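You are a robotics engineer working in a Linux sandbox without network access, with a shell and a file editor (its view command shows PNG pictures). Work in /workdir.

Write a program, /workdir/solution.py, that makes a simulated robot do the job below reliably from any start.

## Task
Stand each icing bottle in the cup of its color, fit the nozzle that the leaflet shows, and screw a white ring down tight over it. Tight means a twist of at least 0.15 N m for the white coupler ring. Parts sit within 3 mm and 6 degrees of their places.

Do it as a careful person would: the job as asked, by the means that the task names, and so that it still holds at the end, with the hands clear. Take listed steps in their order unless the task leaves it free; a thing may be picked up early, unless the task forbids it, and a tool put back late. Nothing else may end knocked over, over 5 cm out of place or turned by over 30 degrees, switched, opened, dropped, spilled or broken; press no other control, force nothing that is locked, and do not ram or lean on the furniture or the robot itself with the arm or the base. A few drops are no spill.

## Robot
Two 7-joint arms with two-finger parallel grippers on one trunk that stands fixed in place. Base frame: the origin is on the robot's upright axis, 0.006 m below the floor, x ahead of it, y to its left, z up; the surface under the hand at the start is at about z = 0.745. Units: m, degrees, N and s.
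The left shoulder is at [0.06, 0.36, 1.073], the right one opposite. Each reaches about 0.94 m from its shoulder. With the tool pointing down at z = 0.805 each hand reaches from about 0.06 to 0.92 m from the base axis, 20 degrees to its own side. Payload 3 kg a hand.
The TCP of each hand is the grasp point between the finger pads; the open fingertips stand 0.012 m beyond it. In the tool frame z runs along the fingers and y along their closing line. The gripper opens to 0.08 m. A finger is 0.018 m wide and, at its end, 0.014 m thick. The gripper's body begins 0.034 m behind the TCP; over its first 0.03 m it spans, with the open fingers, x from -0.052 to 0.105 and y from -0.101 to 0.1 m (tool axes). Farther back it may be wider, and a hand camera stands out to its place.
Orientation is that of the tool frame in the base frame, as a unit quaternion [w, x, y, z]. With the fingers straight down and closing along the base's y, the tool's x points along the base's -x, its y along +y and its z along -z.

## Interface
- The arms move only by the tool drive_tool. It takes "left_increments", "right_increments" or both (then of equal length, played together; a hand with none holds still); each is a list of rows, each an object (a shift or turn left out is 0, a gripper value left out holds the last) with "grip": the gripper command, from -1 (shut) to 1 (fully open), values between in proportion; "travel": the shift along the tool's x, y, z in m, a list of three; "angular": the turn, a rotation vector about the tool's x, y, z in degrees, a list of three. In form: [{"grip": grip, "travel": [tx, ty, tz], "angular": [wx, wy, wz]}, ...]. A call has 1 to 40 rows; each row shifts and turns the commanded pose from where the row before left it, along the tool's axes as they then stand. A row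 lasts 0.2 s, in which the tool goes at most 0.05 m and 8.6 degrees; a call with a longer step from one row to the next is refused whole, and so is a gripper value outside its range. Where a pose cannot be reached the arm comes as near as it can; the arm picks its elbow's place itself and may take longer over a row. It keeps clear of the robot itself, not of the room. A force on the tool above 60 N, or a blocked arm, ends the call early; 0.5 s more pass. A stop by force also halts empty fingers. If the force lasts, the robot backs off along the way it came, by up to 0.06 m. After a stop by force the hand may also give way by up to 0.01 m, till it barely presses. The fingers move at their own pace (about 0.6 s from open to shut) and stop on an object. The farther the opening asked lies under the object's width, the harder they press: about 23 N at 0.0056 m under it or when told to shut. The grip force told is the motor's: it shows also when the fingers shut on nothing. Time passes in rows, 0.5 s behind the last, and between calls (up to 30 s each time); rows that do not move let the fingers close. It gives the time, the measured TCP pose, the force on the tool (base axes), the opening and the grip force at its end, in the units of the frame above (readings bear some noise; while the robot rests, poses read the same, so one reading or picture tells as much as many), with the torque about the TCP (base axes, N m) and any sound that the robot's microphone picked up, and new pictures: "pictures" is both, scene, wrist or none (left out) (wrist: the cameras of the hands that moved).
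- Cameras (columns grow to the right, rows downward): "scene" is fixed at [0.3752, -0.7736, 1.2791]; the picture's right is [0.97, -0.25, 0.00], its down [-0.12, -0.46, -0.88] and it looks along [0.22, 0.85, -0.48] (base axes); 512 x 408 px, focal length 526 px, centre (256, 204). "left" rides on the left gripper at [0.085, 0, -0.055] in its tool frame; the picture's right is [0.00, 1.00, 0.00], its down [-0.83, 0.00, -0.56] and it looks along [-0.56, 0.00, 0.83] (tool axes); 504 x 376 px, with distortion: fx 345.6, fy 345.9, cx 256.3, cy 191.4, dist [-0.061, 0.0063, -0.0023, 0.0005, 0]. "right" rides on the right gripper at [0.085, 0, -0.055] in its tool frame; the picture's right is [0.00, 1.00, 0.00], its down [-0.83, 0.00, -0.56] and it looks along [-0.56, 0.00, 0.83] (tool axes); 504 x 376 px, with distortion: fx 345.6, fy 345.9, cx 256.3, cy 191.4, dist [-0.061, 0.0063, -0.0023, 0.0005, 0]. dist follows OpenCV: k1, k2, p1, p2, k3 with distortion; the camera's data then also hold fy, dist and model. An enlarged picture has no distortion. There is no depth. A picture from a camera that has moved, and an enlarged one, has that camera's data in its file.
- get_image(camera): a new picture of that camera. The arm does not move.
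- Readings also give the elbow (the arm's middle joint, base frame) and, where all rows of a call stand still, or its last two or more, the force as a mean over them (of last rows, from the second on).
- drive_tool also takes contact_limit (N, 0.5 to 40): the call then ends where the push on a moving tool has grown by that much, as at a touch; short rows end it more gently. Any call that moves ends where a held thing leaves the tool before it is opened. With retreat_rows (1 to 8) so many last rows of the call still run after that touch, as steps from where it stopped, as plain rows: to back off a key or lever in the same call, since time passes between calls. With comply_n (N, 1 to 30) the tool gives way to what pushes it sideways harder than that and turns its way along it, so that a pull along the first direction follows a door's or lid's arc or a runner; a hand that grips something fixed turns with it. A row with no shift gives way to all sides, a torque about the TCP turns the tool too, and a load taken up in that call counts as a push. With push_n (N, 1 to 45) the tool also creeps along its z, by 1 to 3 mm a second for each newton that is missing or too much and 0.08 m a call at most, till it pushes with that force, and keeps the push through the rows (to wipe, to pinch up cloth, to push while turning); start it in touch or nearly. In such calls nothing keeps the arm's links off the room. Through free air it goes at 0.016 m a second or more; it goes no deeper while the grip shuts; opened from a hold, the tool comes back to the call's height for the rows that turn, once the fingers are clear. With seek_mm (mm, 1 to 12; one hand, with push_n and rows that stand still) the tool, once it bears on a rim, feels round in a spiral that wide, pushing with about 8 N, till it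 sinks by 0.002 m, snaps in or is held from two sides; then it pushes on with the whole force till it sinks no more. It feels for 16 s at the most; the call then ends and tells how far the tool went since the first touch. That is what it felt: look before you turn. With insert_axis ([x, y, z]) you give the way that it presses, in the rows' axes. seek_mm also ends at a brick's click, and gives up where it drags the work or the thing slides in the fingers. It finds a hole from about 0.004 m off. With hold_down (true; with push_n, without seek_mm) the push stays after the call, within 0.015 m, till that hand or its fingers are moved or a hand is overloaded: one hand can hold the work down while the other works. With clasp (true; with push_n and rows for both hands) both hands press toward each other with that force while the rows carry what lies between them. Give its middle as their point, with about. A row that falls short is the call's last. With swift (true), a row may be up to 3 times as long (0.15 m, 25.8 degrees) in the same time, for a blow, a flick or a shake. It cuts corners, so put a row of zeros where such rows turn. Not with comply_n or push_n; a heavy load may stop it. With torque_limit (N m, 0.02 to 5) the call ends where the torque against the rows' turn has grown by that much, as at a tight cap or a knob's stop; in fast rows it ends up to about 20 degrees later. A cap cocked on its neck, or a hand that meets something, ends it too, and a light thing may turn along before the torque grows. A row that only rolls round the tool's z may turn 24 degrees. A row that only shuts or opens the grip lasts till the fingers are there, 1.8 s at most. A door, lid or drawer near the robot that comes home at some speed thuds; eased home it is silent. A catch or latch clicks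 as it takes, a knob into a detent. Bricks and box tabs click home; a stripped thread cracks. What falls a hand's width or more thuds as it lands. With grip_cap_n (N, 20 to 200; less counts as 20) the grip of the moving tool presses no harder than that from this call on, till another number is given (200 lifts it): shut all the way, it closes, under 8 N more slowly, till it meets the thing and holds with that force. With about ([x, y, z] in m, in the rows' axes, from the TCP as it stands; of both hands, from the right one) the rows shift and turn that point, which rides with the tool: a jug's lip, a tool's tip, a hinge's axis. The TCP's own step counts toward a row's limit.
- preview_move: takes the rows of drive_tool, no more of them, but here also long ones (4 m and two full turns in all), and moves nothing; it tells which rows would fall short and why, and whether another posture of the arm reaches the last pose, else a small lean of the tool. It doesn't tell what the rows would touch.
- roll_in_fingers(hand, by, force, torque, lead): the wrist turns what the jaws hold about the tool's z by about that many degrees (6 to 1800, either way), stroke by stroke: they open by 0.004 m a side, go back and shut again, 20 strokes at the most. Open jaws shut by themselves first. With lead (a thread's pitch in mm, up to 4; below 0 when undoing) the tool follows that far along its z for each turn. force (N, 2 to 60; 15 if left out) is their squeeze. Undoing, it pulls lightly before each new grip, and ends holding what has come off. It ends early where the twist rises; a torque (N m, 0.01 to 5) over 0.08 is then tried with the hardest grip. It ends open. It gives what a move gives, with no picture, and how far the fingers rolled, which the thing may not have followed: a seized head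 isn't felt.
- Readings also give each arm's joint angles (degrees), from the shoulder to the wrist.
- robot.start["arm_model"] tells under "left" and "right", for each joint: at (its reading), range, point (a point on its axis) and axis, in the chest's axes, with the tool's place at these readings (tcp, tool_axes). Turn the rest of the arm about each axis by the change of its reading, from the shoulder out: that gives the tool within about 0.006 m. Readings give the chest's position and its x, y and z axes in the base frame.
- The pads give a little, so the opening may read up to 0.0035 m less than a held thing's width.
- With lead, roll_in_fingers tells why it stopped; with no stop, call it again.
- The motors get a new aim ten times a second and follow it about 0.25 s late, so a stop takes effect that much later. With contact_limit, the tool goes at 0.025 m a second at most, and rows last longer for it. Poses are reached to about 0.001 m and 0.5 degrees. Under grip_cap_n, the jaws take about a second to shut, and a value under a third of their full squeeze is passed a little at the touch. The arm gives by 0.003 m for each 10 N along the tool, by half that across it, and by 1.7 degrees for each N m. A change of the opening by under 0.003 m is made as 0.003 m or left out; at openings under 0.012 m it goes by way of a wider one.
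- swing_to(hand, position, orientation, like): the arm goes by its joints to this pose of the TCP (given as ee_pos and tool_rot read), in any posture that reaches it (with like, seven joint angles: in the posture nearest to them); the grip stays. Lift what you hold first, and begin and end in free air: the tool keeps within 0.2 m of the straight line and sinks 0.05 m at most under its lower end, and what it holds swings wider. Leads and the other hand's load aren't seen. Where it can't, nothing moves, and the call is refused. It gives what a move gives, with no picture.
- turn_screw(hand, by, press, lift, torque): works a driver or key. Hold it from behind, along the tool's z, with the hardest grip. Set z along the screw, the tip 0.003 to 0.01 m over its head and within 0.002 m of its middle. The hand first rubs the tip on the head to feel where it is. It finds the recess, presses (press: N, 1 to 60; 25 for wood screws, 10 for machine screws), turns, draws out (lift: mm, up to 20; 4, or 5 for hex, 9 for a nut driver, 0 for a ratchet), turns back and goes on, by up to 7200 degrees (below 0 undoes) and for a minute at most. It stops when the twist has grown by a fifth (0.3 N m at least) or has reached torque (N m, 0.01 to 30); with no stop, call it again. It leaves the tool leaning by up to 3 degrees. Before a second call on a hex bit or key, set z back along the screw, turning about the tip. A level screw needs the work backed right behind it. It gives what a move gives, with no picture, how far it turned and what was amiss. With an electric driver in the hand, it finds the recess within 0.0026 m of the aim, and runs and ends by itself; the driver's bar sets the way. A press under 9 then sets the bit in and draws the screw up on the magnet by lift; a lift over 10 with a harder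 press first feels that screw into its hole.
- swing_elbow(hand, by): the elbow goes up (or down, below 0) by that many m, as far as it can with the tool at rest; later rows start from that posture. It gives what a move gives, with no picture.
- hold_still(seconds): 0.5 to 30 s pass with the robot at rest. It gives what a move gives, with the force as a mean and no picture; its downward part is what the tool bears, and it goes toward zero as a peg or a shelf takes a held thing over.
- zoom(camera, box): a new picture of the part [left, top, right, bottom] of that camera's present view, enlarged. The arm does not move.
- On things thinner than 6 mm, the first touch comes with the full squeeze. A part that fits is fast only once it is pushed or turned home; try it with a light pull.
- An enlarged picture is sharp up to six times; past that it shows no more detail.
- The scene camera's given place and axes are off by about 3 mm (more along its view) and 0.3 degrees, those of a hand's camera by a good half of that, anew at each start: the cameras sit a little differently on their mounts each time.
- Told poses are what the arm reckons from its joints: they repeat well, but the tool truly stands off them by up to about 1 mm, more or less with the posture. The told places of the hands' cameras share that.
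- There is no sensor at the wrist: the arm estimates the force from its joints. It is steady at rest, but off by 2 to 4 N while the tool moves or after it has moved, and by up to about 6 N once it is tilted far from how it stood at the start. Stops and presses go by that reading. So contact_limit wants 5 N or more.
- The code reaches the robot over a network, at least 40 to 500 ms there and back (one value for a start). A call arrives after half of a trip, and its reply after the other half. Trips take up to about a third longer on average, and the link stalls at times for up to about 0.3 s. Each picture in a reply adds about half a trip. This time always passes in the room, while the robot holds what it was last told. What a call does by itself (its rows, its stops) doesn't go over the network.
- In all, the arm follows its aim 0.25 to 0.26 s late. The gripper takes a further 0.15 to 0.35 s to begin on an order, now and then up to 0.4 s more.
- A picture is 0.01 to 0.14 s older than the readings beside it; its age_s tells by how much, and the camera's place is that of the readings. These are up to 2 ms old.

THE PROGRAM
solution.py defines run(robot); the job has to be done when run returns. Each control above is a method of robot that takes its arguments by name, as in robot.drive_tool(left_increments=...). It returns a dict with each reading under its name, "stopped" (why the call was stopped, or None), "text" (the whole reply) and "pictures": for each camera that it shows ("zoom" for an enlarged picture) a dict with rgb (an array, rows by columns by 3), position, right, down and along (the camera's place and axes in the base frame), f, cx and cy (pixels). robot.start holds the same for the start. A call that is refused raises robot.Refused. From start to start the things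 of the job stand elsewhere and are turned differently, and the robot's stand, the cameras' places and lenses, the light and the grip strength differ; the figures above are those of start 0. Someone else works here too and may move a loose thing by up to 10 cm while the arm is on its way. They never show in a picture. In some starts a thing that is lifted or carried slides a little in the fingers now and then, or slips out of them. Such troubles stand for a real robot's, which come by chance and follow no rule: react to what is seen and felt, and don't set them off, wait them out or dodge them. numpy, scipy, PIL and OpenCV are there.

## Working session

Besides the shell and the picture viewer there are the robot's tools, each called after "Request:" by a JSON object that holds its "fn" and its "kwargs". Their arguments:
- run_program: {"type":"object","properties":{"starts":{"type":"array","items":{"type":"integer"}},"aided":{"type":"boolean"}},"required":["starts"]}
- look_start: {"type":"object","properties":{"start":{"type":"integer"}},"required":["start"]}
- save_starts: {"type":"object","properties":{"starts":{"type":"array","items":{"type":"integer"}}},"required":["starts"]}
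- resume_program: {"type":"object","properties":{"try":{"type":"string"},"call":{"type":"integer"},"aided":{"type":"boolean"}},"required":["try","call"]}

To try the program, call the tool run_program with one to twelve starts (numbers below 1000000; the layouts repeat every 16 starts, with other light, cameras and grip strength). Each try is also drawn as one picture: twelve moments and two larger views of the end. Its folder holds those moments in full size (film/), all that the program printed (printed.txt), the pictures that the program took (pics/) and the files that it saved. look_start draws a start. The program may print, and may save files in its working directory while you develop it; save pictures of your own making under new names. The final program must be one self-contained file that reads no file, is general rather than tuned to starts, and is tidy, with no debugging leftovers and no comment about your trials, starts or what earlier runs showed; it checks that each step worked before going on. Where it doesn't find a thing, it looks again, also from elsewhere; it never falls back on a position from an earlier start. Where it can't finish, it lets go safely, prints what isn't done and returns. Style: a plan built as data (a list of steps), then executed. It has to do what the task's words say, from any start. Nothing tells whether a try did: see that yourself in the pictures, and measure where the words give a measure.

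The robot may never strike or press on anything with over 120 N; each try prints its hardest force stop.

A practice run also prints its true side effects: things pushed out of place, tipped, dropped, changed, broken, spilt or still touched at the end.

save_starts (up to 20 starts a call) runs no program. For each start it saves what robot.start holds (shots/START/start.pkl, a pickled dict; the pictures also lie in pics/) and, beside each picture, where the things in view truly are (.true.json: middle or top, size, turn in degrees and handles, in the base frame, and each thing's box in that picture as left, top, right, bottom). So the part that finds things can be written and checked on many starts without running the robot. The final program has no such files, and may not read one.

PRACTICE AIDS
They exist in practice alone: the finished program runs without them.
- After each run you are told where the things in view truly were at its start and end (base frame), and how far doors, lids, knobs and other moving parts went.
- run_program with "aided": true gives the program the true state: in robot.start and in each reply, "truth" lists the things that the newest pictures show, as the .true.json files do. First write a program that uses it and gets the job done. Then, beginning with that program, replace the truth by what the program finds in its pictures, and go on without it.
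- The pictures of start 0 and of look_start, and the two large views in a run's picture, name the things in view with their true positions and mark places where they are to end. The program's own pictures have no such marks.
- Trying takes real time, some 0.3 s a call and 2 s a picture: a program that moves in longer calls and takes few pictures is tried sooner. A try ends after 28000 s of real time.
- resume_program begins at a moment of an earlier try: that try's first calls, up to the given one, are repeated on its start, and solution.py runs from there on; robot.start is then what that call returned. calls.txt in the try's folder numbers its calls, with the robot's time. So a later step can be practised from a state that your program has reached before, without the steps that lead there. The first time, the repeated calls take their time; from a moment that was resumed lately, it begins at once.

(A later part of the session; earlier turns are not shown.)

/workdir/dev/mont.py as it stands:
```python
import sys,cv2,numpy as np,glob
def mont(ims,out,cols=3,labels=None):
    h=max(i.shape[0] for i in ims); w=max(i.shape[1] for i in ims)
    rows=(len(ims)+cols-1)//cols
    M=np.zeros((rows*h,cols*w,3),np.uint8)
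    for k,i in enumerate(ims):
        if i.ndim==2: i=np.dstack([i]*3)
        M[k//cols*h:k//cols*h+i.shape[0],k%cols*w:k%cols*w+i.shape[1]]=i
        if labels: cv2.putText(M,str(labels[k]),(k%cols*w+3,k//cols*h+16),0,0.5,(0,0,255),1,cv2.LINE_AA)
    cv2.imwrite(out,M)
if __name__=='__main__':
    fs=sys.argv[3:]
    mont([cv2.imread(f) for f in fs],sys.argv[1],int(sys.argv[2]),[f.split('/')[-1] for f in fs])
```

```bash
cd /workdir; cat src/30_scene.py src/40_arm.py
```

```text
# --------------------------------------------------------------------------- scene

PLATE = 4 * MM     # nominal heights over the table: the caddy's plate,
BOARD = 10 * MM    # the peg board
PEG = 18 * MM      # and its pegs
REACH = 0.94       # parts are not sought farther ahead than the arms get
# The share of its outline that the pictures have to show before a part is believed.
SURE = {'bottle': 0.5, 'ring': 0.5, 'nozzle': 0.43}
LIKELY = {'bottle': 0.38, 'ring': 0.42, 'nozzle': 0.33, 'cup': 0.4}
CERTAIN = 0.58
LEAD = 0.6  # the share of SURE that is worth a closer look


class Setback(Exception):
    """Something did not go as planned; the step has to look and try again."""


class Unseen(Setback):
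    """There is no good view of something."""


class DeadEnd(Setback):
    """A setback that trying again will hardly mend."""


def sheet(origin, first, second, step):
    """Points that fill the parallelogram spanned by two vectors."""
    shares = lattice(spaced(0, 1, step / norm(first)), spaced(0, 1, step / norm(second)))
    return origin + shares @ np.array([first, second])


def biggest_patch(mask):
    labels, count = ndimage.label(mask)
    return mask & (labels == 1 + np.argmax(np.bincount(labels.ravel(), minlength=count + 2)[1:]))


class Leaflet:
    """The leaflet on its stand.  Its frame has x to the reader's right and y up the page."""
    SLOPE = 55
    ASPECT = 0.77

    def __init__(self, foot):
        """Place it by the straight run among points that may belong to its lower edge."""
        if len(foot) < 50:
            raise Setback('the leaflet is not in sight')
        frames = [turn(Z, heading - 90) for heading in np.arange(-45, 45, 0.5)]
        depths = [np.sort(foot @ frame[:, 1]) for frame in frames]
        votes = np.array([np.searchsorted(d, d + 8 * MM) - np.arange(len(d)) for d in depths])
        best, first = np.unravel_index(votes.argmax(), votes.shape)
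        across, back, up = (foot @ frames[best]).T
        left, right = np.percentile(across[abs(back - depths[best][first] - 4 * MM) < 6 * MM], [1, 99])
        self.frame = Pose(frames[best] @ [(left + right) / 2, depths[best][first], up[0]],
                          frames[best] @ turn(X, self.SLOPE))
        self.width = right - left + 0.012
        self.height = self.ASPECT * self.width

    def bulk(self):
        """Points that fill the room taken by the leaflet and its stand."""
        width = self.width + 0.01
        face = self.frame.world(sheet(-width / 2 * X, width * X, (self.height + 0.015) * Y, 12 * MM))
        return np.concatenate([face - share * (face - self.frame.pos) * Z for share in (0, 0.4, 0.75)])

    def hides(self, points, eye):
        points, eye = self.frame.local(points), self.frame.local(eye)
        depth = np.minimum(points[..., 2:], 0)
        x, y, _ = np.moveaxis(points + (eye - points) * depth / (depth - eye[2]), -1, 0)
        return (points[..., 2] < -MM) & (abs(x) < self.width / 2) & (y > 0) & (y < self.height)

    @property
    def last_picture(self):
        """The middle of the picture of the finished set."""
        return self.frame.world(0.23 * self.height * Y)

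    def read(self, view):
        """Which nozzle the finished set shows on the bottle of each colour."""
        step = self.width / 400
        page = lattice(np.arange(60, -61, -1), np.arange(-80, 81), [0])[:, [1, 0, 2]] * step
        page = (self.last_picture + page @ self.frame.rot.T).reshape(121, 161, 3)
        if view.sees(page).mean() < 0.9:
            raise Unseen('the leaflet is partly out of sight')
        rgb = sample(view.rgb, view.project(page))
        tints = chroma(rgb) - chroma(np.median(rgb, (0, 1)))
        bodies = []
        for icing in ICINGS:
            share = tints / PALETTE[icing]
            body = biggest_patch(ndimage.binary_opening((abs(share) > 0.6) & (abs(np.angle(share)) < 0.45),
                                                        iterations=3))
            if body.sum() < 100:
                raise Unseen(f'the leaflet shows no {icing} bottle')
            bodies.append(np.argwhere(body))
        above = []
        for body in bodies:
            width = np.ptp(body[:, 1])
            row, column = round(body[:, 0].min() - 0.6 * width), round(body[:, 1].mean())
            above.append(tints[max(row - 3, 0):max(row + 4, 1), column - 2:column + 3].mean())
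        readings = sorted((sum(abs(PALETTE[name] - tint) ** 2 for name, tint in zip(names, above)), names)
                          for names in itertools.permutations(NOZZLES))
        if readings[1][0] - readings[0][0] < 0.3:
            raise Unseen('the nozzles on the leaflet cannot be told apart')
        return dict(zip(ICINGS, readings[0][1]))


class Scene:
    """What is known of the table and of all that stands on it."""

    def __init__(self, views):
        self.parts, self.cups = [], {}
        self.lost = []     # parts that turned out not to be where they seemed
        self.leads = []    # what else the last views showed that might be a missing part, the likeliest first
        self.botched = []  # tool poses at which a grasp failed
        self.find_level(views)
        self.find_caddy(views)
        self.map_table(views)
        self.fixed = cKDTree(np.concatenate(self.fixtures))

    # Things that stay where they are

    def find_level(self, views):
        """The table's height and the size of the set, from the bottles and rings on it."""
        search = Search(views, [], np.array([0.6, 0, 0.745]))
        spots = lattice(spaced(0.3, 0.9, 3 * MM), spaced(-0.65, 0.5, 3 * MM))
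        levels = 0.742 + np.array([-0.012, -0.004, 0.004, 0.012])
        found = [refine(refine(thing, views, ANY_SIZE), views, ANY_SIZE) for shape in (RING, BOTTLE)
                 for thing in search.best(shape, 1.0, spots, levels, STANDING, 3)]
        found = [thing for thing in found if thing.match > SURE[thing.kind]]
        if len(found) < 3:
            raise Setback('too few bottles and rings are in sight')
        heights = np.array([thing.pose.pos[2] for thing in found])
        self.table = heights[abs(heights - np.sort(heights)[1]) < 3 * MM].mean()
        self.scale = np.median([thing.scale for thing in found])

    def find_caddy(self, views):
        floor = self.table + PLATE * self.scale
        search = Search(views, [], np.array([0.6, 0, floor]))
        spots = lattice(spaced(0.35, 0.85, 2.5 * MM), spaced(-0.5, 0.45, 2.5 * MM))
        found = [refine(cup, views, LEVEL) for cup in search.best(CUP, self.scale, spots, [floor], STANDING, 8)]
        rows = [(a, b, c) for a, b, c in itertools.permutations(found, 3)
                if 0.065 < norm(a.middle - b.middle) < 0.12 and norm(a.middle + c.middle - 2 * b.middle) < 0.008]
        if not rows:
            raise Setback('the caddy is not in sight')
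        row = max(rows, key=lambda cups: sum(cup.match for cup in cups))
        tints = [tint_of(cup, views, row) for cup in row]
        names = min(itertools.permutations(ICINGS),
                    key=lambda names: sum(abs(PALETTE[n] - tint) ** 2 for n, tint in zip(names, tints)))
        self.cups = {name: replace(cup, colour=name, seated=True, fast=True) for name, cup in zip(names, row)}
        along = unit(row[2].middle - row[0].middle)
        length, width = 0.3 * self.scale * along, 0.09 * self.scale * np.cross(Z, along)
        self.fixtures = [sheet(row[1].pose.pos - (length + width) / 2, length, width, 4 * MM)]

    def map_table(self, views):
        """The table's extent, the leaflet and the peg board, from where the table's colour shows."""
        xs, ys = np.arange(0.2, 1.2, 4 * MM), np.arange(-0.9, 0.8, 4 * MM)
        cells = lattice(xs, ys, [self.table]).reshape(len(xs), len(ys), 3)
        middle = (abs(cells[..., 0] - 0.55) < 0.2) & (abs(cells[..., 1] + 0.05) < 0.45)
        bare, white = np.zeros(middle.shape, bool), np.zeros(middle.shape)
        for view in views:
            seen, rgb = view.sees(cells), sample(cv2.GaussianBlur(view.rgb, (0, 0), 1), view.project(cells))
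            table = np.median(rgb[seen & middle], 0)
            alike = abs(chroma(rgb) - chroma(table)) < 0.16
            pale = ~alike & (abs(chroma(rgb) - PALETTE['white']) < 0.25) & (rgb[..., 0] > 1.4 * table[0])
            bare |= seen & alike & (rgb.sum(-1) > 0.5 * table.sum())
            white += seen * np.where(pale, 1, -1)
        top = biggest_patch(ndimage.binary_opening(bare, iterations=3))
        hull = cv2.convexHull(np.argwhere(top)[:, ::-1])[:, 0]
        inside = cv2.fillConvexPoly(np.uint8(top), hull, 1) > 0
        behind = cells[..., 0] > min(cup.middle[0] for cup in self.cups.values()) + 0.05
        footprint = biggest_patch(ndimage.binary_opening(inside & ~bare & behind, iterations=9))
        foot = ndimage.binary_dilation(footprint, iterations=30) & (white > 0) & np.roll(bare, 2, 0)
        self.leaflet = Leaflet(cells[foot & inside])
        self.fixtures.append(self.leaflet.bulk())
        for view in views:
            view.leaflet = self.leaflet
        inside &= ~self.leaflet.hides(cells, 100 * Z)
        self.spots = cells[ndimage.binary_erosion(inside, iterations=3) & (cells[..., 0] < REACH)][:, :2]
        self.place_board(cells, inside & (white > 0), views)
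        corners = cells[hull[:, 1], hull[:, 0]]
        for a, b in zip(corners, np.roll(corners, 1, 0)):
            if abs(b - a)[0] > abs(b - a)[1] or a[0] > 0.7:  # all sides but the near one may have a wall
                self.fixtures.append(sheet(a, b - a, 0.45 * Z, 15 * MM))

    def place_board(self, cells, white, views):
        half = np.array([100, 30, 0])
        corners = half * np.array([(1, 1, 0), (-1, 1, 0), (-1, -1, 0), (1, -1, 0)])
        rim = Wire(list(zip(corners, np.roll(corners, 1, 0))))
        offsets = (cells[:61, :61] - cells[30, 30]) / self.scale / MM
        guesses = []
        for heading in range(0, 180, 4):
            stamp = (abs(offsets @ turn(Z, heading)) <= half).all(-1)
            filled = cv2.filter2D(np.float32(white), -1, stamp / stamp.sum())
            centre = cells.reshape(-1, 3)[filled.argmax()] + 14 * MM * Z
            guesses.append(Thing(rim, self.scale, Pose(centre, turn(Z, heading)), match=filled.max()))
        board = max(guesses, key=lambda guess: guess.match)
        self.board = board.middle
        if board.match < 0.5:
            return
        board = refine(board, views, (20, 20, 5, 0, 0, 10, 0), spans=(8, 5, 3, 2, 1))
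        length, width = (board.pose.rot * 2 * half * MM * self.scale).T[:2]
        top = sheet(board.middle - (length + width) / 2, length, width, 4 * MM)
        peg = np.concatenate([Solid.circle(r * MM, PEG * self.scale, 3 * MM)[0] for r in (4, 8)])
        self.fixtures += [top, top[::3] - 6 * MM * Z]
        self.fixtures += [peg + [*(board.middle + share * length)[:2], self.table] for share in (-0.32, 0, 0.32)]

    # Loose parts

    def things(self, without=()):
        return [thing for thing in [*self.cups.values(), *self.parts] if thing not in without]

    def of_kind(self, kind):
        return [part for part in self.parts if part.kind == kind]

    def missing(self, kind):
        """The colours of the parts of this kind whose place is not known."""
        known = [part.colour for part in self.of_kind(kind)]
        return ['white'] * (3 - len(known)) if kind == 'ring' else [c for c in SHAPES[kind] if c not in known]

    def confirm(self, guess, views, others):
        """Fit a guessed part and name its colour; its match is 0 if it cannot be there."""
        shapes = SHAPES[guess.kind]
        others = [o for o in others if norm(o.middle - guess.middle) < 0.15]
        part = refine(guess, views, ANY_POSE, others, (2.5, 1.6, 1.0))
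        tint = tint_of(part, views, others)
        colour = nearest_colour(tint, shapes)
        part = refine(replace(part, shape=shapes[colour], colour=colour), views, ANY_POSE, others, (1.2, 0.7))
        if part.tilt < 10:
            straight = refine(part.placed(part.middle, np.eye(3)), views, UPRIGHT, others, (1.2, 0.7))
            if straight.match > 0.93 * part.match:
                part = straight
        skin = part.skin[::3]
        leeway = max([5 * MM] + [norm(view.eye - part.middle) / 50 for view in views])
        sunk = part.bottom < self.table - leeway or any(
            np.mean(o.contains(skin + 3 * MM * Z, 2 * MM) & o.contains(skin - 3 * MM * Z, 2 * MM)) > 0.04
            for o in others)
        props = np.concatenate([self.fixed_near(part.middle, 0.07)] + [o.skin for o in others])
        afloat = part.bottom > self.table + leeway and cKDTree(props).query(skin)[0].min() > 5 * MM
        if sunk or afloat or abs(tint - PALETTE[colour]) > 0.3 + 0.3 * abs(PALETTE[colour]):
            part.match = 0.0
        return part

    def seek(self, kind, views, spots, levels, axes):
        """Likely poses of a part of this kind, the best first."""
        if not len(spots):
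            return []
        others = self.things()
        search = Search(views, [o for o in others if o.shape is not CUP], np.append(spots.mean(0), levels[0]))
        shape = SHAPES[kind][self.missing(kind)[0]]
        found = [self.confirm(guess, [view for view in views if view.sees(guess.middle)], others)
                 for guess in search.best(shape, self.scale, spots, levels, axes, 12)]
        return sorted(found, key=lambda part: -part.match)

    def discover(self, views, closely=True):
        """Seek the missing parts: standing first, then on the bottles, lying and, in close views, leaning.
        The odder a pose, the better it has to match."""
        def in_sight(spots, level):
            return spots[sum(view.sees(np.insert(spots, 2, level, 1)) for view in views) > 1]

        def on_bottles():
            around = lattice(*[spaced(-10 * MM, 10 * MM, 2.5 * MM)] * 2)
            return np.concatenate([around[:0]] + [part.middle[:2] + around for part in self.of_kind('bottle')])

        low, high = np.array([0, PLATE, BOARD]), spaced(66 * MM, 96 * MM, 3 * MM)
        rounds = [(False, low, dict.fromkeys(SHAPES, STANDING)),
                  (True, high, dict.fromkeys(('ring', 'nozzle'), directions(0, 15, 30))),
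                  (False, low, RESTING),
                  (False, np.array([0, 5, 11, 20]) * MM, dict.fromkeys(SHAPES, ANY_AXIS))]
        self.leads = []
        for raised, levels, axes in rounds if closely else rounds[:-1]:
            levels = self.table + self.scale * levels
            for kind in filter(self.missing, axes):
                spots = in_sight(on_bottles() if raised else self.spots, levels[0] + 0.01)
                for part in filter(self.is_news, self.seek(kind, views, spots, levels, axes[kind])):
                    if self.credit(part) > SURE[kind]:
                        self.parts.append(part)
                    elif self.credit(part) > LEAD * SURE[kind] and not any(map(part.overlaps, self.leads)):
                        self.leads.append(part)
        self.leads = sorted(filter(self.is_news, self.leads), key=self.credit, reverse=True)

    def credit(self, part):
        """A part's match, less a deduction for not standing and another for not lying flat on the table."""
        return part.match - 0.06 * (part.tilt > 10) * (1 + (part.bottom > self.table + 2.5 * MM))

    def is_news(self, part):
        """Whether a sighting is of a missing part, and not of something that was taken for one before."""
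        return (part.colour in self.missing(part.kind) and not any(map(part.overlaps, self.parts))
                and not any(part.overlaps(other) and part.match < min(other.match + 0.1, CERTAIN)
                            for other in self.lost))

    def showing(self, thing, views):
        """The views that show enough of a thing to judge it by."""
        others = [other for other in self.things([thing]) if norm(other.middle - thing.middle) < 0.15]
        return [view for view in views if view.sees(thing.skin[::10]).mean() > 0.85
                and norm(view.eye - thing.middle) < 0.5
                and len(visible_outline(thing, view, others)[0]) > 0.3 * len(visible_outline(thing, view, [])[0])]

    def update(self, views):
        """Correct what these views show anew, forget what is gone, and seek what is missing."""
        for thing in self.things():
            showing = self.showing(thing, views)
            if len(showing) < 2:
                continue
            if thing.seated:
                freedom = LEVEL if thing.shape is CUP else UPRIGHT
                seen = refine(thing, showing, freedom, self.things([thing]))
            else:
                seen = self.confirm(thing, showing, self.things([thing]))
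            if seen.match > (SURE if seen.tilt > 10 else LIKELY)[thing.kind] and seen.colour == thing.colour:
                thing.pose, thing.match = seen.pose, seen.match
            elif not thing.fast:
                self.forget(thing)
        self.discover(views)

    def forget(self, part):
        self.parts.remove(part)
        self.lost.append(part)

    def fixed_near(self, point, radius):
        return self.fixed.data[self.fixed.query_ball_point(point, radius)]


# ---------------------------------------------------------------------------- arms

Posture = namedtuple('Posture', 'wrist elbow stretch bend twist')
BRISK, GENTLE = 48 * MM, 3 * MM  # the length of a row
HOVER = 55 * MM                  # how far back along its axis the tool begins and ends a grasp


class Arm:
    """One arm with its gripper and its camera."""
    UPPER_ARM, FOREARM, WRIST, HAND = 0.3266, 0.3928, 0.088, 0.207
    FOREARM_CRANK = 12
    RESTING_JOINTS = [0, -48, 0, 149, 0, 80, 0]  # the elbow straight behind the shoulder

    def __init__(self, robot, side):
        self.robot, self.side = robot, side
        self.sign = 1 if side == 'left' else -1
        self.note(robot.start)
        self.shoulder = np.add(robot.start['chest position'], robot.start['arm_model'][side]['point'][0])
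        self.rest = Pose(self.shoulder + [0.3, -0.02 * self.sign, 0.08], DOWN)
        self.calibrate(View(self.picture()))

    def calibrate(self, view):
        """Find how the camera sits on its mount, from where it shows the fingers."""
        self.camera = self.tool.inverse() @ Pose(view.eye, view.axes)
        edges = Gripper(self.opening).finger_edges()
        fingers = max((refine(Thing(edges, 1, self.tool.shifted(seed * MM)), [view], UPRIGHT, spans=(1.5, 0.8, 0.3))
                       for seed in lattice([-2, 2], [-2, 2], [-4, 0, 4])), key=lambda fit: fit.match)
        self.mount = -self.tool.local(fingers.pose.pos) * (fingers.match > 0.55)

    # Readings

    def note(self, reply):
        w, x, y, z = reply[self.side + '_tool_rot']
        self.tool = Pose(np.array(reply[self.side + '_ee_pos']), Rotation.from_quat([x, y, z, w]).as_matrix())
        self.force = np.array(reply[self.side + '_contact_force'])
        self.torque = np.array(reply[self.side + '_ft_torque'])
        self.opening = reply[self.side + '_gripper_width']
        self.elbow = np.array(reply[self.side + '_elbow'])
        return reply['stopped']

    def picture(self):
        return self.robot.get_image(camera=self.side)['pictures'][self.side]

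    def look(self, leaflet=None):
        shift = self.tool.rot @ self.mount
        view = View(self.picture(), shift, Gripper(self.opening).finger_corners(self.tool), leaflet)
        self.tool = Pose(view.eye - shift, view.axes) @ self.camera.inverse()
        return view

    # Reach

    def posture(self, tool):
        """How the arm stands with its elbow in the plane of the shoulder and the tool's axis."""
        flange = tool.pos - self.HAND * tool.axis - self.shoulder
        outward = unit(flange - flange @ tool.axis * tool.axis)
        wrist = flange - self.WRIST * outward
        a, b, c = self.UPPER_ARM, self.FOREARM, norm(wrist)
        at_shoulder, at_wrist = np.degrees(np.arccos(np.clip(
            [(a * a + c * c - b * b) / (2 * a * c), (b * b + c * c - a * a) / (2 * b * c)], -1, 1)))
        elbow = turn(np.cross(tool.axis, outward), at_shoulder) @ wrist * a / c
        return Posture(self.shoulder + wrist, self.shoulder + elbow, c,
                       angle(wrist, tool.axis) - at_wrist - self.FOREARM_CRANK,
                       wrap(angle_about(outward, -tool.rot[:, 0], tool.axis) - 45 * self.sign))

    def strain(self, tool):
        """Near 0 for an easy pose, more toward the arm's limits and infinite beyond them."""
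        _, elbow, stretch, bend, twist = self.posture(tool)
        from_other_hand = norm(tool.pos[:2] - self.rest.pos[:2] * [1, -1])
        slack = np.array([(0.695 - stretch) / 0.04, (stretch - 0.21) / 0.06, (bend + 15) / 30,
                          (150 - abs(twist)) / 40, (from_other_hand - 0.22) / 0.1,
                          (elbow[0] - self.shoulder[0] + 0.05) / 0.1])
        return np.inf if slack.min() < 0 else np.sum(np.maximum(1 - slack, 0) ** 2)

    def upright(self, point, twist=0):
        """The tool straight down at a point, its wrist so far from the middle of its range."""
        return Pose(point, DOWN @ turn(Z, twist - self.posture(Pose(point, DOWN)).twist))

    def way(self, start, goal, step=BRISK):
        """Poses from start to goal that roll the wrist the way its range allows."""
        tip = Rotation.from_matrix(swing(start.axis, goal.axis))
        twist = self.posture(goal).twist - self.posture(start).twist
        roll = twist + wrap(angle_about(tip.apply(start.rot[:, 0]), goal.rot[:, 0], goal.axis) - twist)
        count = int(max(norm(goal.pos - start.pos) / step, np.hypot(np.degrees(tip.magnitude()), roll) / 8.4)) + 1
        return [Pose(start.pos + share * (goal.pos - start.pos),
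                     Rotation.from_rotvec(share * tip.as_rotvec()).as_matrix() @ start.rot @ turn(Z, share * roll))
                for share in np.linspace(0, 1, count + 1)]

    # Motion

    def drive(self, rows, **options):
        """Play the rows; tells why they were stopped, if they were."""
        for first in range(0, len(rows), 40):
            increments = {self.side + '_increments': rows[first:first + 40]}
            stopped = self.note(self.robot.drive_tool(**increments, **options))
            if stopped:
                return stopped
        return None

    def glide(self, goal, step=BRISK, **options):
        poses = self.way(self.tool, goal, step)
        return self.drive([{'travel': a.local(b.pos).tolist(),
                            'angular': Rotation.from_matrix(a.rot.T @ b.rot).as_rotvec(degrees=True).tolist()}
                           for a, b in zip(poses, poses[1:])], **options)

    def move(self, goal, step=BRISK):
        """Go to a pose through free air."""
        stopped = self.glide(goal, step)
        if stopped:
            raise Setback(stopped)

    def settle(self, goal, within=0.7 * MM):
        """Let the arm come to rest, and take out what its last move left over."""
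        for _ in range(3):
            self.wait(0.7)
            if self.tool.is_near(goal, within, 1.2):
                return
            self.move(goal)
        if not self.tool.is_near(goal, within + 3 * MM, 4):
            raise Setback(f'the {self.side} arm fell short of a pose')

    def feel(self, goal, step=GENTLE, force=7):
        """Go toward a pose; tells whether something was touched on the way."""
        return bool(self.glide(goal, step, contact_limit=force))

    def back_off(self):
        self.move(self.tool.shifted(-HOVER * self.tool.axis), 20 * MM)

    def wriggle(self):
        """Feel round under a light push till what is held sinks onto its seat."""
        self.drive([{'travel': [0, 0, 0]}] * 3, push_n=8, seek_mm=4)

    def shift(self, by, rows):
        """Shift the pose that the motors aim at, wherever the tool is held up."""
        return self.drive([{'travel': (by @ self.tool.rot / rows).tolist()}] * rows)

    def roll(self, degrees, step):
        rows = int(abs(degrees) / step) + 1
        return self.drive([{'angular': [0, 0, degrees / rows]}] * rows)

    def grip(self, opening):
        self.drive([{'grip': float(np.clip(opening / 0.04 - 1, -1, 1))}], grip_cap_n=20)

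    def wait(self, seconds):
        self.note(self.robot.hold_still(seconds=seconds))

    def fold(self):
        """Draw back to the resting pose by the joints, so that the elbow cannot swing out."""
        self.note(self.robot.swing_to(hand=self.side, position=self.rest.pos.tolist(),
                                      orientation=[0, 0, 1, 0], like=self.RESTING_JOINTS))

    def raise_elbow(self):
        """Bring the elbow back up if it has wandered."""
        sag = self.posture(self.tool).elbow[2] - self.elbow[2]
        if sag > 0.012:
            with suppress(self.robot.Refused):
                self.note(self.robot.swing_elbow(hand=self.side, by=float(sag)))
```

```bash
cd /workdir; cat dev/v11.py; cat dev/tail.py; ls runs | tail -30; ls runs/034*173*/ | head -30; find runs -name 'leaf*.pkl' | wc -l
```

```text
from vlib import *
for s in STARTS:
    V,L,T,st,m=load(s); S=Scene(V)
    try: print(s,S.leaflet.read(L[0]))
    except Setback as e: print(s,e)


# ---- development logging
import time as _time, pickle as _pickle, traceback as _tb
np.set_printoptions(precision=4, suppress=True, linewidth=200)
_LOG = open('log.txt', 'w'); _S = {'clock': 0, 'n': 0, 'pics': 0, 'truth': []}
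def _log(*a): print('%4d %6.1f %5.0f' % (_S['n'], _S['clock'], _time.process_time()), *a, file=_LOG, flush=True)
def _mm(v): return (np.array(v) * 1e3).round(1)
class _Robot:
    def __init__(s, r):
        s._r = r; s.Refused = r.Refused; s.start = dict(r.start)
        if 'arm_model' not in s.start:
            s.start = dict(r.hold_still(seconds=0.5)); s.start['arm_model'] = {'left': {'point': [[0.06, 0.36, 0]]}, 'right': {'point': [[0.06, -0.36, 0]]}}
    def __getattr__(s, name):
        def f(**k):
            if _S['pics'] > 260: raise RuntimeError('too many pictures')
            r = getattr(s._r, name)(**k); _S['n'] += 1; _S['clock'] = r.get('clock', _S['clock'])
            if name == 'get_image':
                _S['pics'] += 1; _S['truth'] = r.get('truth', []); _S['pic'] = r['pictures'][k['camera']]; _log('    pic', _S['pics'])
            elif 'left_ee_pos' in r:
                h = k.get('hand') or ('left' if 'left_increments' in k else 'right' if 'right_increments' in k else _S.get('h', 'left')); _S['h'] = h
                extra = ' | '.join(x for x in r['text'].split('\n') if x and not x.startswith(('left_', 'right_', 'chest', 'clock', 'left joints allow', 'right joints allow')))
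                _log('    ' + name[:5], h[0], len(k.get(h + '_increments', [])), 'cl' * ('contact_limit' in k), r[h + '_ee_pos'], 'F', r[h + '_contact_force'], 'Tz', r[h + '_ft_torque'][2], 'w', r[h + '_gripper_width'], 'j', [int(j) for j in r[h + '_joint angles']], 'ey %.2f' % r[h + '_elbow'][1], ('!! ' + extra[:160]) if extra else '')
            return r
        return f
def _desc(t):
    s = '%s %s t%.0f m%.2f' % (t, _mm(t.middle), t.tilt, t.match)
    c = [x for x in _S['truth'] if x['name'].split()[0] == t.colour and x['name'].split()[-1] == t.kind]
    if c:
        x = min(c, key=lambda x: norm(t.middle - x['centre'])); s += ' err%s/%s' % (_mm(t.middle - x['centre']), x.get('tilt'))
    return s
def _wrap(cls, name, before=None, after=None):
    g = getattr(cls, name)
    def f(s, *a, **k):
        b = before(s, *a, **k) if before else None
        r = g(s, *a, **k)
        if after: after(s, r, b, *a, **k)
        return r
    setattr(cls, name, f)
for _n in ('survey', 'read_leaflet', 'take_stock', 'clear_caddy', 'fit', 'tighten', 'recover'):
    _wrap(Job, _n, lambda s, *a, n=_n: _log('==', n, *a))
_wrap(Job, 'search', lambda s, w: w() and _log('== search', w()))
_wrap(Job, 'take_stock', None, lambda s, *a: _log('  walled', [str(p) for p in s.walled_in]))
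_wrap(Arm, 'wriggle', lambda s: s.tool, lambda s, r, b: _log('  WRIGGLE', _mm(s.tool.pos - b.pos)))
_wr = wrench
def wrench(*a):
    r = _wr(*a); _log('  TWIST %.2f' % r); return r
_print = print
def print(*a, **k):
    if 'file' in k: _print(*a, **k)
    else:
        _log('  SAY', *a)
        if a[0].startswith(('All', 'Not')): _print(a[0][:200])
def _look(s, v, b, *a): v.src = (_S['pic'], s.tool.rot @ s.mount, Gripper(s.opening).finger_corners(s.tool)); v.num = _S['pics']
_wrap(Arm, 'look', None, _look)
def _dump(tag, views, **k): _pickle.dump(dict(views=[v.src for v in views], **k), open('%s%03d.pkl' % (tag, views[-1].num), 'wb'))
def _pk(t): return (t.kind, t.colour, t.scale, tuple(t.pose), t.match)
def _sc(s): return dict(table=s.table, scale=s.scale, parts=[_pk(t) for t in s.parts], cups=[_pk(t) for t in s.cups.values()])
def _upd0(s, views): _S['u'] = views[-1].num; _dump('upd', views, **_sc(s)); return {t: t.pose for t in s.things()}
def _upd1(s, r, old, views):
    for t in old:
        if t not in s.things(): _log('  LOST', _S['u'], _desc(t))
    for t in s.things():
        if t not in old: _log('  NEW', _S['u'], _desc(t))
        elif t.pose is not old[t]: _log('  seen', _S['u'], _desc(t), 'd', _mm(t.pose.pos - old[t].pos))
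_wrap(Scene, 'update', _upd0, _upd1)
_wrap(Scene, '__init__', lambda s, v: _dump('sur', v), lambda s, r, b, v: _pickle.dump(dict(fixed=s.fixed.data, spots=s.spots, leaflet=(tuple(s.leaflet.frame), s.leaflet.width, s.leaflet.height)), open('scene.pkl', 'wb')))
_wrap(Job, 'survey', None, lambda s, *a: [_log('  table %.4f scale %.3f' % (s.scene.table, s.scene.scale), [_mm(x.mount) for x in s.arms])] + [_log('  has', _desc(t)) for t in s.scene.things()])
_wrap(Leaflet, 'read', lambda s, v: _dump('leaf', [v]), lambda s, r, *a: _log('  leaflet', r))
def _hold(h): return h and '%s cost %.2f pitch %.0f lean %.0f twist %.0f open %.0f at %s tilt %.0f' % (h.arm.side, h.cost, angle(-h.tool.axis, h.part.pose.axis), angle(-h.tool.axis, Z), h.arm.posture(h.tool).twist, h.opening * 1e3, _mm(h.tool.pos), h.part.tilt)
def _pu0(s, **k): _S['pu'] = 1
def _pu1(s, r, b, **k): _S['pu'] = 0; k or _log('  PICK', s.part, _hold(r))
_wrap(Transfer, 'picking_up', _pu0, _pu1)
_wrap(Transfer, 'setting_down', None, lambda s, r, *a: _S.get('pu') or _log('  PUT', _hold(r)))
def _true(s):
    t = s.carried(); c = [x for x in _S['truth'] if x['name'].split()[0] == t.colour and x['name'].split()[-1] == t.kind]
    if not c: return ''
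    x = min(c, key=lambda x: norm(t.middle - x['centre'])); return 'true off %s tilt %s' % (_mm((x['centre'] - t.middle) @ s.arm.tool.rot), x.get('tilt'))
def _cg0(s, h, v): _dump('hand', [v], held=_pk(s.held), tool=tuple(s.arm.tool), truth=_S['truth'], **_sc(s.scene))
_wrap(Job, 'sight_of', _cg0, lambda s, r, b, h, v: _log('  inhand0' if h is s.held else '  inhand1', r, 'm%.2f' % r.match, 'd', _mm(r.middle - h.middle)[1:], 'size %.3f' % (r.scale / h.scale), _true(s)))
_wrap(Job, 'has_slid', None, lambda s, r, *a: r and _log('  SLID'))
_wrap(Job, 'lower', lambda s, *a: s.arm.tool, lambda s, r, b, tool, e: _log('  lower', _mm(r), 'aim', _mm(tool.pos - b.pos)[:2], 'end', _mm(s.arm.tool.pos - tool.pos)))
_wrap(Press, 'turn', None, lambda s, r, *a: _log('  turn z', _mm(r[0]), 'T', r[1], 'F', s.arm.force - s.idle, 'off', _mm(s.arm.tool.pos - s.spot)[:2]))
_wrap(Setback, '__init__', lambda s, *a: _log('  SETBACK', *a))
_run = run
def run(robot):
    try:
        _run(_Robot(robot))
    except Exception:
        _log(_tb.format_exc()); _print('CRASH', _tb.format_exc()[-300:])
    finally:
        _log('== end')
_wrap(Job, 'follow_leads', lambda s: s.scene.leads and _log('  LEADS', [_desc(t) for t in s.scene.leads[:3]]))
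031_start135
031_start137
031_start139
031_start141
031_start142
032_start145
032_start146
032_start147
032_start148
032_start150
032_start151
032_start152
032_start154
032_start156
032_start158
032_start159
032_start172
033_start159
034_start145
034_start159
034_start160
034_start161
034_start165
034_start166
034_start167
034_start169
034_start170
034_start171
034_start173
034_start177
calls.txt
film
film.png
hand031.pkl
hand032.pkl
hand038.pkl
hand039.pkl
hand045.pkl
hand046.pkl
hand052.pkl
hand053.pkl
hand059.pkl
hand060.pkl
hand066.pkl
hand067.pkl
hand073.pkl
hand074.pkl
hand082.pkl
hand083.pkl
hand091.pkl
hand092.pkl
leaf017.pkl
leaf018.pkl
leaf019.pkl
log.txt
pics
printed.txt
scene.pkl
solution.py
sur014.pkl
70
```

```bash
cd /workdir; cat src/00_head.py; sed -n 1,110p src/20_vision.py
```

```text
"""Icing set: stand each bottle in its cup, fit its nozzle, screw a ring down tight.

All parts are solids of revolution.  They are found, in any pose, by matching their
outlines to the edges in several pictures of the hand cameras.  The job is a list of
steps (see make_plan); each step looks before it acts, checks what came of it, and is
taken up again if a part was moved, slid in the fingers or fell.

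Lengths are in metres and angles in degrees, unless a table of sizes says millimetres.
"""
import itertools
from collections import Counter, namedtuple
from contextlib import suppress
from copy import copy
from dataclasses import dataclass, replace
from functools import partial

import cv2
import numpy as np
from scipy import ndimage
from scipy.spatial import cKDTree
from scipy.spatial.transform import Rotation

MM = 0.001
X, Y, Z = np.eye(3)
DOWN = np.diag([-1.0, 1.0, -1.0])  # tool axes with the fingers straight down


# ------------------------------------------------------------------------ geometry

def norm(v):
    return np.linalg.norm(v, axis=-1)


def unit(v):
    return v / np.maximum(norm(v), 1e-12)[..., None]


def turn(axis, degrees):
    return Rotation.from_rotvec(np.radians(degrees) * np.asarray(axis)).as_matrix()


def angle(a, b):
    return np.degrees(np.arctan2(norm(np.cross(a, b)), np.sum(a * b, axis=-1)))


def angle_about(a, b, axis):
    return np.degrees(np.arctan2(np.cross(a, b) @ axis, a @ b))


def swing(a, b):
    """The smallest rotation that takes direction a to direction b."""
    return turn(unit(np.cross(a, b + [1e-9, 2e-9, 0])), angle(a, b))


def wrap(degrees):
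    return (degrees + 180) % 360 - 180


def lattice(*ranges):
    """All points whose coordinates come from the given ranges."""
    return np.stack(np.meshgrid(*ranges, indexing='ij'), -1).reshape(-1, len(ranges))


def spaced(low, high, step):
    return np.linspace(low, high, int(np.ceil((high - low) / step)) + 1)


class Pose(namedtuple('Pose', 'pos rot')):
    """A frame: its origin, and its axes as the columns of a matrix."""

    @property
    def axis(self):
        return self.rot[:, 2]

    def world(self, points):
        return points @ self.rot.T + self.pos

    def local(self, points):
        return (points - self.pos) @ self.rot

    def inverse(self):
        return Pose(-self.pos @ self.rot, self.rot.T)

    def shifted(self, by):
        return Pose(self.pos + by, self.rot)

    def is_near(self, other, distance, degrees):
        return norm(self.pos - other.pos) < distance and angle(self.rot.T, other.rot.T).max() < degrees

    def __matmul__(self, other):
        return Pose(self.world(other.pos), self.rot @ other.rot)


# -------------------------------------------------------------------------- vision

def sample(image, pixels):
    """Interpolated values of an image at pixels given as column + 1j * row."""
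    flat = np.reshape(pixels, (len(pixels), -1))
    values = cv2.remap(image, np.float32(flat.real), np.float32(flat.imag), cv2.INTER_LINEAR)
    return values.reshape(np.shape(pixels) + image.shape[2:])


def as_complex(pairs):
    return pairs[..., 0] + 1j * pairs[..., 1]


def as_pairs(numbers):
    return np.float32(np.stack([numbers.real, numbers.imag], -1))


class View:
    """A picture, redrawn stereographically so that small shapes are nowhere skewed.

    Pixels are complex numbers.  An edge's direction is kept squared, which makes the two
    ways of crossing it the same.
    """

    def __init__(self, picture, shift=0.0, screens=(), leaflet=None):
        self.eye = np.array(picture['position']) + shift
        self.axes = np.array([picture[key] for key in ('right', 'down', 'along')]).T
        rows, columns = picture['rgb'].shape[:2]
        lens = np.array([[picture['f'], 0, picture['cx'] - 0.5],
                         [0, picture.get('fy', picture['f']), picture['cy'] - 0.5],
                         [0, 0, 1]])
        k1, k2, p1, p2, k3 = distortion = np.array(picture.get('dist', np.zeros(5)), float)
        spots = lattice(np.linspace(0, columns - 1, 9), np.linspace(0, rows - 1, 9))
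        flat = as_complex(cv2.undistortPoints(spots[:, None], lens, distortion))
        extent = as_pairs(2 * flat.ravel() / (1 + np.sqrt(1 + abs(flat.ravel()) ** 2)))
        self.focal = columns / np.ptp(extent[:, 0])
        self.centre = -self.focal * complex(*extent.min(0))
        row, column = np.mgrid[:int(self.focal * np.ptp(extent[:, 1])), :columns]
        bent = (column + 1j * row - self.centre) / self.focal
        flat = bent / (1 - abs(bent) ** 2 / 4)
        r2 = abs(flat) ** 2
        flat = (flat * (1 + r2 * (k1 + r2 * (k2 + r2 * k3)))
                + complex(p2, p1) * 2 * r2 + complex(p2, -p1) * flat ** 2)
        u, v = flat.real * lens[0, 0] + lens[0, 2], flat.imag * lens[1, 1] + lens[1, 2]
        self.rgb = sample(np.float32(picture['rgb']), u + 1j * v)
        valid = np.uint8((u > 0) & (u < columns - 1) & (v > 0) & (v < rows - 1))
        for corners in screens:
            cv2.fillConvexPoly(valid, cv2.convexHull(np.int32(as_pairs(self.project(corners)))), 0)
        self.valid = cv2.erode(valid, np.ones((7, 7)), borderValue=0)
        self.leaflet = leaflet  # once known, it screens what lies behind it
        self.find_edges()

    def find_edges(self):
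        level = cv2.GaussianBlur(self.rgb, (0, 0), 0.7)
        slope = (cv2.Scharr(level, -1, 1, 0) + 1j * cv2.Scharr(level, -1, 0, 1)) / 32
        slope /= cv2.GaussianBlur(level, (0, 0), 6) + 25
        shade = slope.mean(-1, keepdims=True)
        squared = (shade ** 2 + 2 * (slope - shade) ** 2).mean(-1) * self.valid
        size = np.float32(np.sqrt(abs(squared)))
        self.faint = max(0.012, 3 * np.percentile(size[self.valid > 0], 40))
        self.gradient = as_pairs(squared)
        way = squared / (size ** 2 + 1e-12)
        row, column = np.indices(size.shape)
        here, across = column + 1j * row, np.sqrt(way)
        crest = (size >= sample(size, here + across)) & (size > sample(size, here - across))
        self.edges = as_pairs(way * crest * self.sureness(size))

    def sureness(self, contrast):
        return np.clip(contrast / self.faint - 0.6, 0, 1)

    def project(self, points):
        seen = (points - self.eye) @ self.axes
        return self.centre + 2 * self.focal * as_complex(seen) / (norm(seen) + seen[..., 2])

    def index(self, pixels):
        rows, columns = self.valid.shape
        return (np.int32(np.clip(pixels.imag + 0.5, 0, rows - 1)) * columns
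                + np.int32(np.clip(pixels.real + 0.5, 0, columns - 1)))

    def sees(self, points):
        seen = self.valid.take(self.index(self.project(points))) > 0
        return seen & ~self.leaflet.hides(points, self.eye) if self.leaflet else seen

    def grain(self, points):
        """Metres per pixel at these points."""
        seen = points - self.eye
        return (norm(seen) + seen @ self.axes[:, 2]) / (2 * self.focal)

    def cover(self, things):
        """Mask of the pixels that the things fill."""
        mask = np.zeros_like(self.valid)
        for thing in things:
            dots = np.zeros_like(mask)
            dots.put(self.index(self.project(thing.skin)), 1)
            size = 2 * int(1.5 * MM / self.grain(thing.middle) + 1) + 1
            mask |= cv2.dilate(dots, np.ones((size, size)))
        return mask

    def nearest_edges(self, pixels, normals, span):
        """For each pixel, the offset along its normal to a like edge, and that edge's merit."""
        offsets = np.arange(-np.ceil(2 * span) - 1, np.ceil(2 * span) + 1.1, 0.5)
        squared = as_complex(sample(self.gradient, pixels[:, None] + normals[:, None] * offsets))
        along = np.maximum((squared * np.conj(normals[:, None] ** 2)).real, 0)
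        contrast = np.sqrt(along)
        low, mid, high = contrast[:, :-4], contrast[:, 2:-2], contrast[:, 4:]
        peak = (mid >= contrast[:, 1:-3]) & (mid > contrast[:, 3:-1])
        place = offsets[2:-2] + np.clip((high - low) / (4 * mid - 2 * low - 2 * high + 1e-9), -0.5, 0.5)
        merit = peak * self.sureness(mid) * (along / (abs(squared) + 1e-12))[:, 2:-2] ** 2
        merit *= np.exp(-0.5 * (place / span) ** 2)
        best = np.arange(len(pixels)), (merit * mid ** 0.3).argmax(1)
```

```bash
cd /workdir/dev; cat vlib.py | head -60; grep -n "PALETTE" -A6 ../src/*.py | head -50; grep -n "def chroma" -A8 ../src/*.py
```

```text
import sys,glob,pickle,time
sys.path.insert(0,'/workdir/dev')
PIXEL_OFFSET=0.5
exec(''.join(open(f).read() for f in sorted(glob.glob('/workdir/src/*.py'))))
from mont import mont
np.set_printoptions(precision=4,suppress=True,linewidth=170)
def draw(view,things,centre=None,half=0.05,size=250,others=(),gamma=0.7):
    if centre is None: c=complex(*view.valid.shape[::-1])/2; k=1; W,H=view.valid.shape[::-1]
    else: c=view.project(np.array(centre)); k=size/(2*half/view.grain(np.array(centre))); W=H=size
    M=np.array([[k,0,W/2-k*c.real],[0,k,H/2-k*c.imag]])
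    im=cv2.warpAffine(np.uint8(255*(np.clip(view.rgb[...,::-1],0,255)/255)**gamma),M,(W,H),flags=cv2.INTER_CUBIC)
    for i,t in enumerate(things):
        P,_=visible_outline(t,view,[o for o in others if o is not t])
        for p in (view.project(P)-c)*k+complex(W/2,H/2): cv2.circle(im,(int(round(p.real*16)),int(round(p.imag*16))),10,[(0,0,255),(255,255,0),(255,0,255)][i%3],-1,cv2.LINE_AA,4)
    return im
from xlib import q2R
CAMP=np.array([0.085,0,-0.055]); CAMAX=np.array([[0,1,0],[-0.8259,0,-0.5639],[-0.5639,0,0.8259]]).T
def toolof(p):
    R=np.array([p['right'],p['down'],p['along']]).T@CAMAX.T; return Pose(p['position']-R@CAMP,R)
def mount(p,w=0.0802):
    v=View(p); tool=toolof(p); W=Gripper(w).finger_edges()
    f=max([refine(Thing(W,1,tool.shifted(tool.rot@s*MM)),[v],UPRIGHT,spans=(1.5,0.8,0.3)) for s in lattice([-2,2],[-2,2],[-4,0,4])],key=lambda t:t.match)
    return -tool.local(f.pose.pos)
def load(s,folder='data'):
    pics,T,st=pickle.load(open(f'/workdir/{folder}/s{s}.pkl','rb'))
    m={h:mount(st['pictures'][h]) for h in ('left','right')}
    mk=lambda c,p: View(p,toolof(p).rot@m[c],Gripper(0.08).finger_corners(toolof(p)))
    return [mk(c,p) for t,c,p in pics if t=='survey'],[mk(c,p) for t,c,p in pics if t!='survey'],T,st,m
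STARTS=[98,101,102,103,104,106,107,109,110,111,113,124]
def tscale(T): return [t for t in T if 'peg' in t['name']][0]['size'][0]/0.2
def tthings(T,s=None):
    s=s or tscale(T); out=[]
    for t in T:
        n=t['name'].split()
        sh=BOTTLE if n[-1]=='bottle' else RING if n[-1]=='ring' else NOZZLES[n[0]] if n[-1]=='nozzle' else None
        if sh is None: continue
        th=Thing(sh,s,Pose(np.array(t['centre'])-Z*sh.height*s/2,np.eye(3)),n[0]); th.ttilt=t.get('tilt',0); out.append(th)
    return out
class Fake:
    def __init__(s,st): s.start=st
    def get_image(s,camera): return {'pictures':s.start['pictures']}
def arms_of(st): return [Arm(Fake(st),h) for h in ('left','right')]
def hs(h): return h and '%s c%.1f p%.0f l%.0f o%.0f'%(h.arm.side[0],h.cost,angle(-h.tool.axis,h.part.pose.axis),angle(-h.tool.axis,Z),h.opening*1e3)
def unpk(t):
    k,c,s,p,m=t; return Thing(CUP if k=='cup' else SHAPES[k][c],s,Pose(*p),c,m)
def dump(run,name):
    import os
    d=pickle.load(open(f'/workdir/runs/{run}/{name}.pkl','rb')); lf=None; S=None
    f=f'/workdir/runs/{run}/scene.pkl'
    if os.path.exists(f):
        sc=pickle.load(open(f,'rb')); lf=Leaflet.__new__(Leaflet); lf.frame=Pose(*sc['leaflet'][0]); lf.width,lf.height=sc['leaflet'][1:]
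        S=Scene.__new__(Scene); S.fixed=cKDTree(sc['fixed']); S.spots=sc['spots']; S.leaflet=lf; S.lost=[]; S.botched=[]; S.leads=[]
        if 'parts' in d: S.table,S.scale=d['table'],d['scale']; S.parts=[unpk(t) for t in d['parts']]; S.cups={t[1]:unpk(t) for t in d['cups']}
    return [View(*v,None if name.startswith('sur') else lf) for v in d['views']],S,d
def names(run,tag): return sorted(f.split('/')[-1][:-4] for f in glob.glob(f'/workdir/runs/{run}/{tag}*.pkl'))
../src/20_vision.py:124:PALETTE = {'pink': 0.37 + 0.15j, 'yellow': 0.04 - 0.85j, 'green': -0.58 - 0.45j, 'white': -0.08 - 0.06j,
../src/20_vision.py-125-           'gold': -0.12 - 0.74j, 'silver': -0.22 - 0.05j, 'blue': -0.57 + 0.34j}
../src/20_vision.py-126-
../src/20_vision.py-127-
../src/20_vision.py-128-def chroma(rgb):
../src/20_vision.py-129-    red, green, blue = np.moveaxis(np.log(rgb + 10), -1, 0)
../src/20_vision.py-130-    return red - green + 1j * (blue - green)
--
../src/20_vision.py:134:    return min(names, key=lambda name: abs(PALETTE[name] - tint))
../src/20_vision.py-135-
../src/20_vision.py-136-
../src/20_vision.py-137-def tint_of(thing, views, others=()):
../src/20_vision.py-138-    """The chroma of a thing's coat."""
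../src/20_vision.py-139-    coat, colours = thing.pose.world(thing.shape.coat * thing.scale), [np.zeros((1, 3))]
../src/20_vision.py-140-    for view in views:
--
../src/30_scene.py:85:            share = tints / PALETTE[icing]
../src/30_scene.py-86-            body = biggest_patch(ndimage.binary_opening((abs(share) > 0.6) & (abs(np.angle(share)) < 0.45),
../src/30_scene.py-87-                                                        iterations=3))
../src/30_scene.py-88-            if body.sum() < 100:
../src/30_scene.py-89-                raise Unseen(f'the leaflet shows no {icing} bottle')
../src/30_scene.py-90-            bodies.append(np.argwhere(body))
../src/30_scene.py-91-        above = []
--
../src/30_scene.py:96:        readings = sorted((sum(abs(PALETTE[name] - tint) ** 2 for name, tint in zip(names, above)), names)
../src/30_scene.py-97-                          for names in itertools.permutations(NOZZLES))
../src/30_scene.py-98-        if readings[1][0] - readings[0][0] < 0.3:
../src/30_scene.py-99-            raise Unseen('the nozzles on the leaflet cannot be told apart')
../src/30_scene.py-100-        return dict(zip(ICINGS, readings[0][1]))
../src/30_scene.py-101-
../src/30_scene.py-102-
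--
../src/30_scene.py:144:                    key=lambda names: sum(abs(PALETTE[n] - tint) ** 2 for n, tint in zip(names, tints)))
../src/30_scene.py-145-        self.cups = {name: replace(cup, colour=name, seated=True, fast=True) for name, cup in zip(names, row)}
../src/30_scene.py-146-        along = unit(row[2].middle - row[0].middle)
../src/30_scene.py-147-        length, width = 0.3 * self.scale * along, 0.09 * self.scale * np.cross(Z, along)
../src/30_scene.py-148-        self.fixtures = [sheet(row[1].pose.pos - (length + width) / 2, length, width, 4 * MM)]
../src/30_scene.py-149-
../src/30_scene.py-150-    def map_table(self, views):
--
../src/30_scene.py:160:            pale = ~alike & (abs(chroma(rgb) - PALETTE['white']) < 0.25) & (rgb[..., 0] > 1.4 * table[0])
../src/30_scene.py-161-            bare |= seen & alike & (rgb.sum(-1) > 0.5 * table.sum())
../src/30_scene.py-162-            white += seen * np.where(pale, 1, -1)
../src/30_scene.py-163-        top = biggest_patch(ndimage.binary_opening(bare, iterations=3))
../src/30_scene.py-164-        hull = cv2.convexHull(np.argwhere(top)[:, ::-1])[:, 0]
../src/30_scene.py-165-        inside = cv2.fillConvexPoly(np.uint8(top), hull, 1) > 0
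../src/30_scene.py-166-        behind = cells[..., 0] > min(cup.middle[0] for cup in self.cups.values()) + 0.05
--
../src/30_scene.py:235:        if sunk or afloat or abs(tint - PALETTE[colour]) > 0.3 + 0.3 * abs(PALETTE[colour]):
../src/30_scene.py-236-            part.match = 0.0
../src/20_vision.py:128:def chroma(rgb):
../src/20_vision.py-129-    red, green, blue = np.moveaxis(np.log(rgb + 10), -1, 0)
../src/20_vision.py-130-    return red - green + 1j * (blue - green)
../src/20_vision.py-131-
../src/20_vision.py-132-
../src/20_vision.py-133-def nearest_colour(tint, names):
../src/20_vision.py-134-    return min(names, key=lambda name: abs(PALETTE[name] - tint))
../src/20_vision.py-135-
../src/20_vision.py-136-
```

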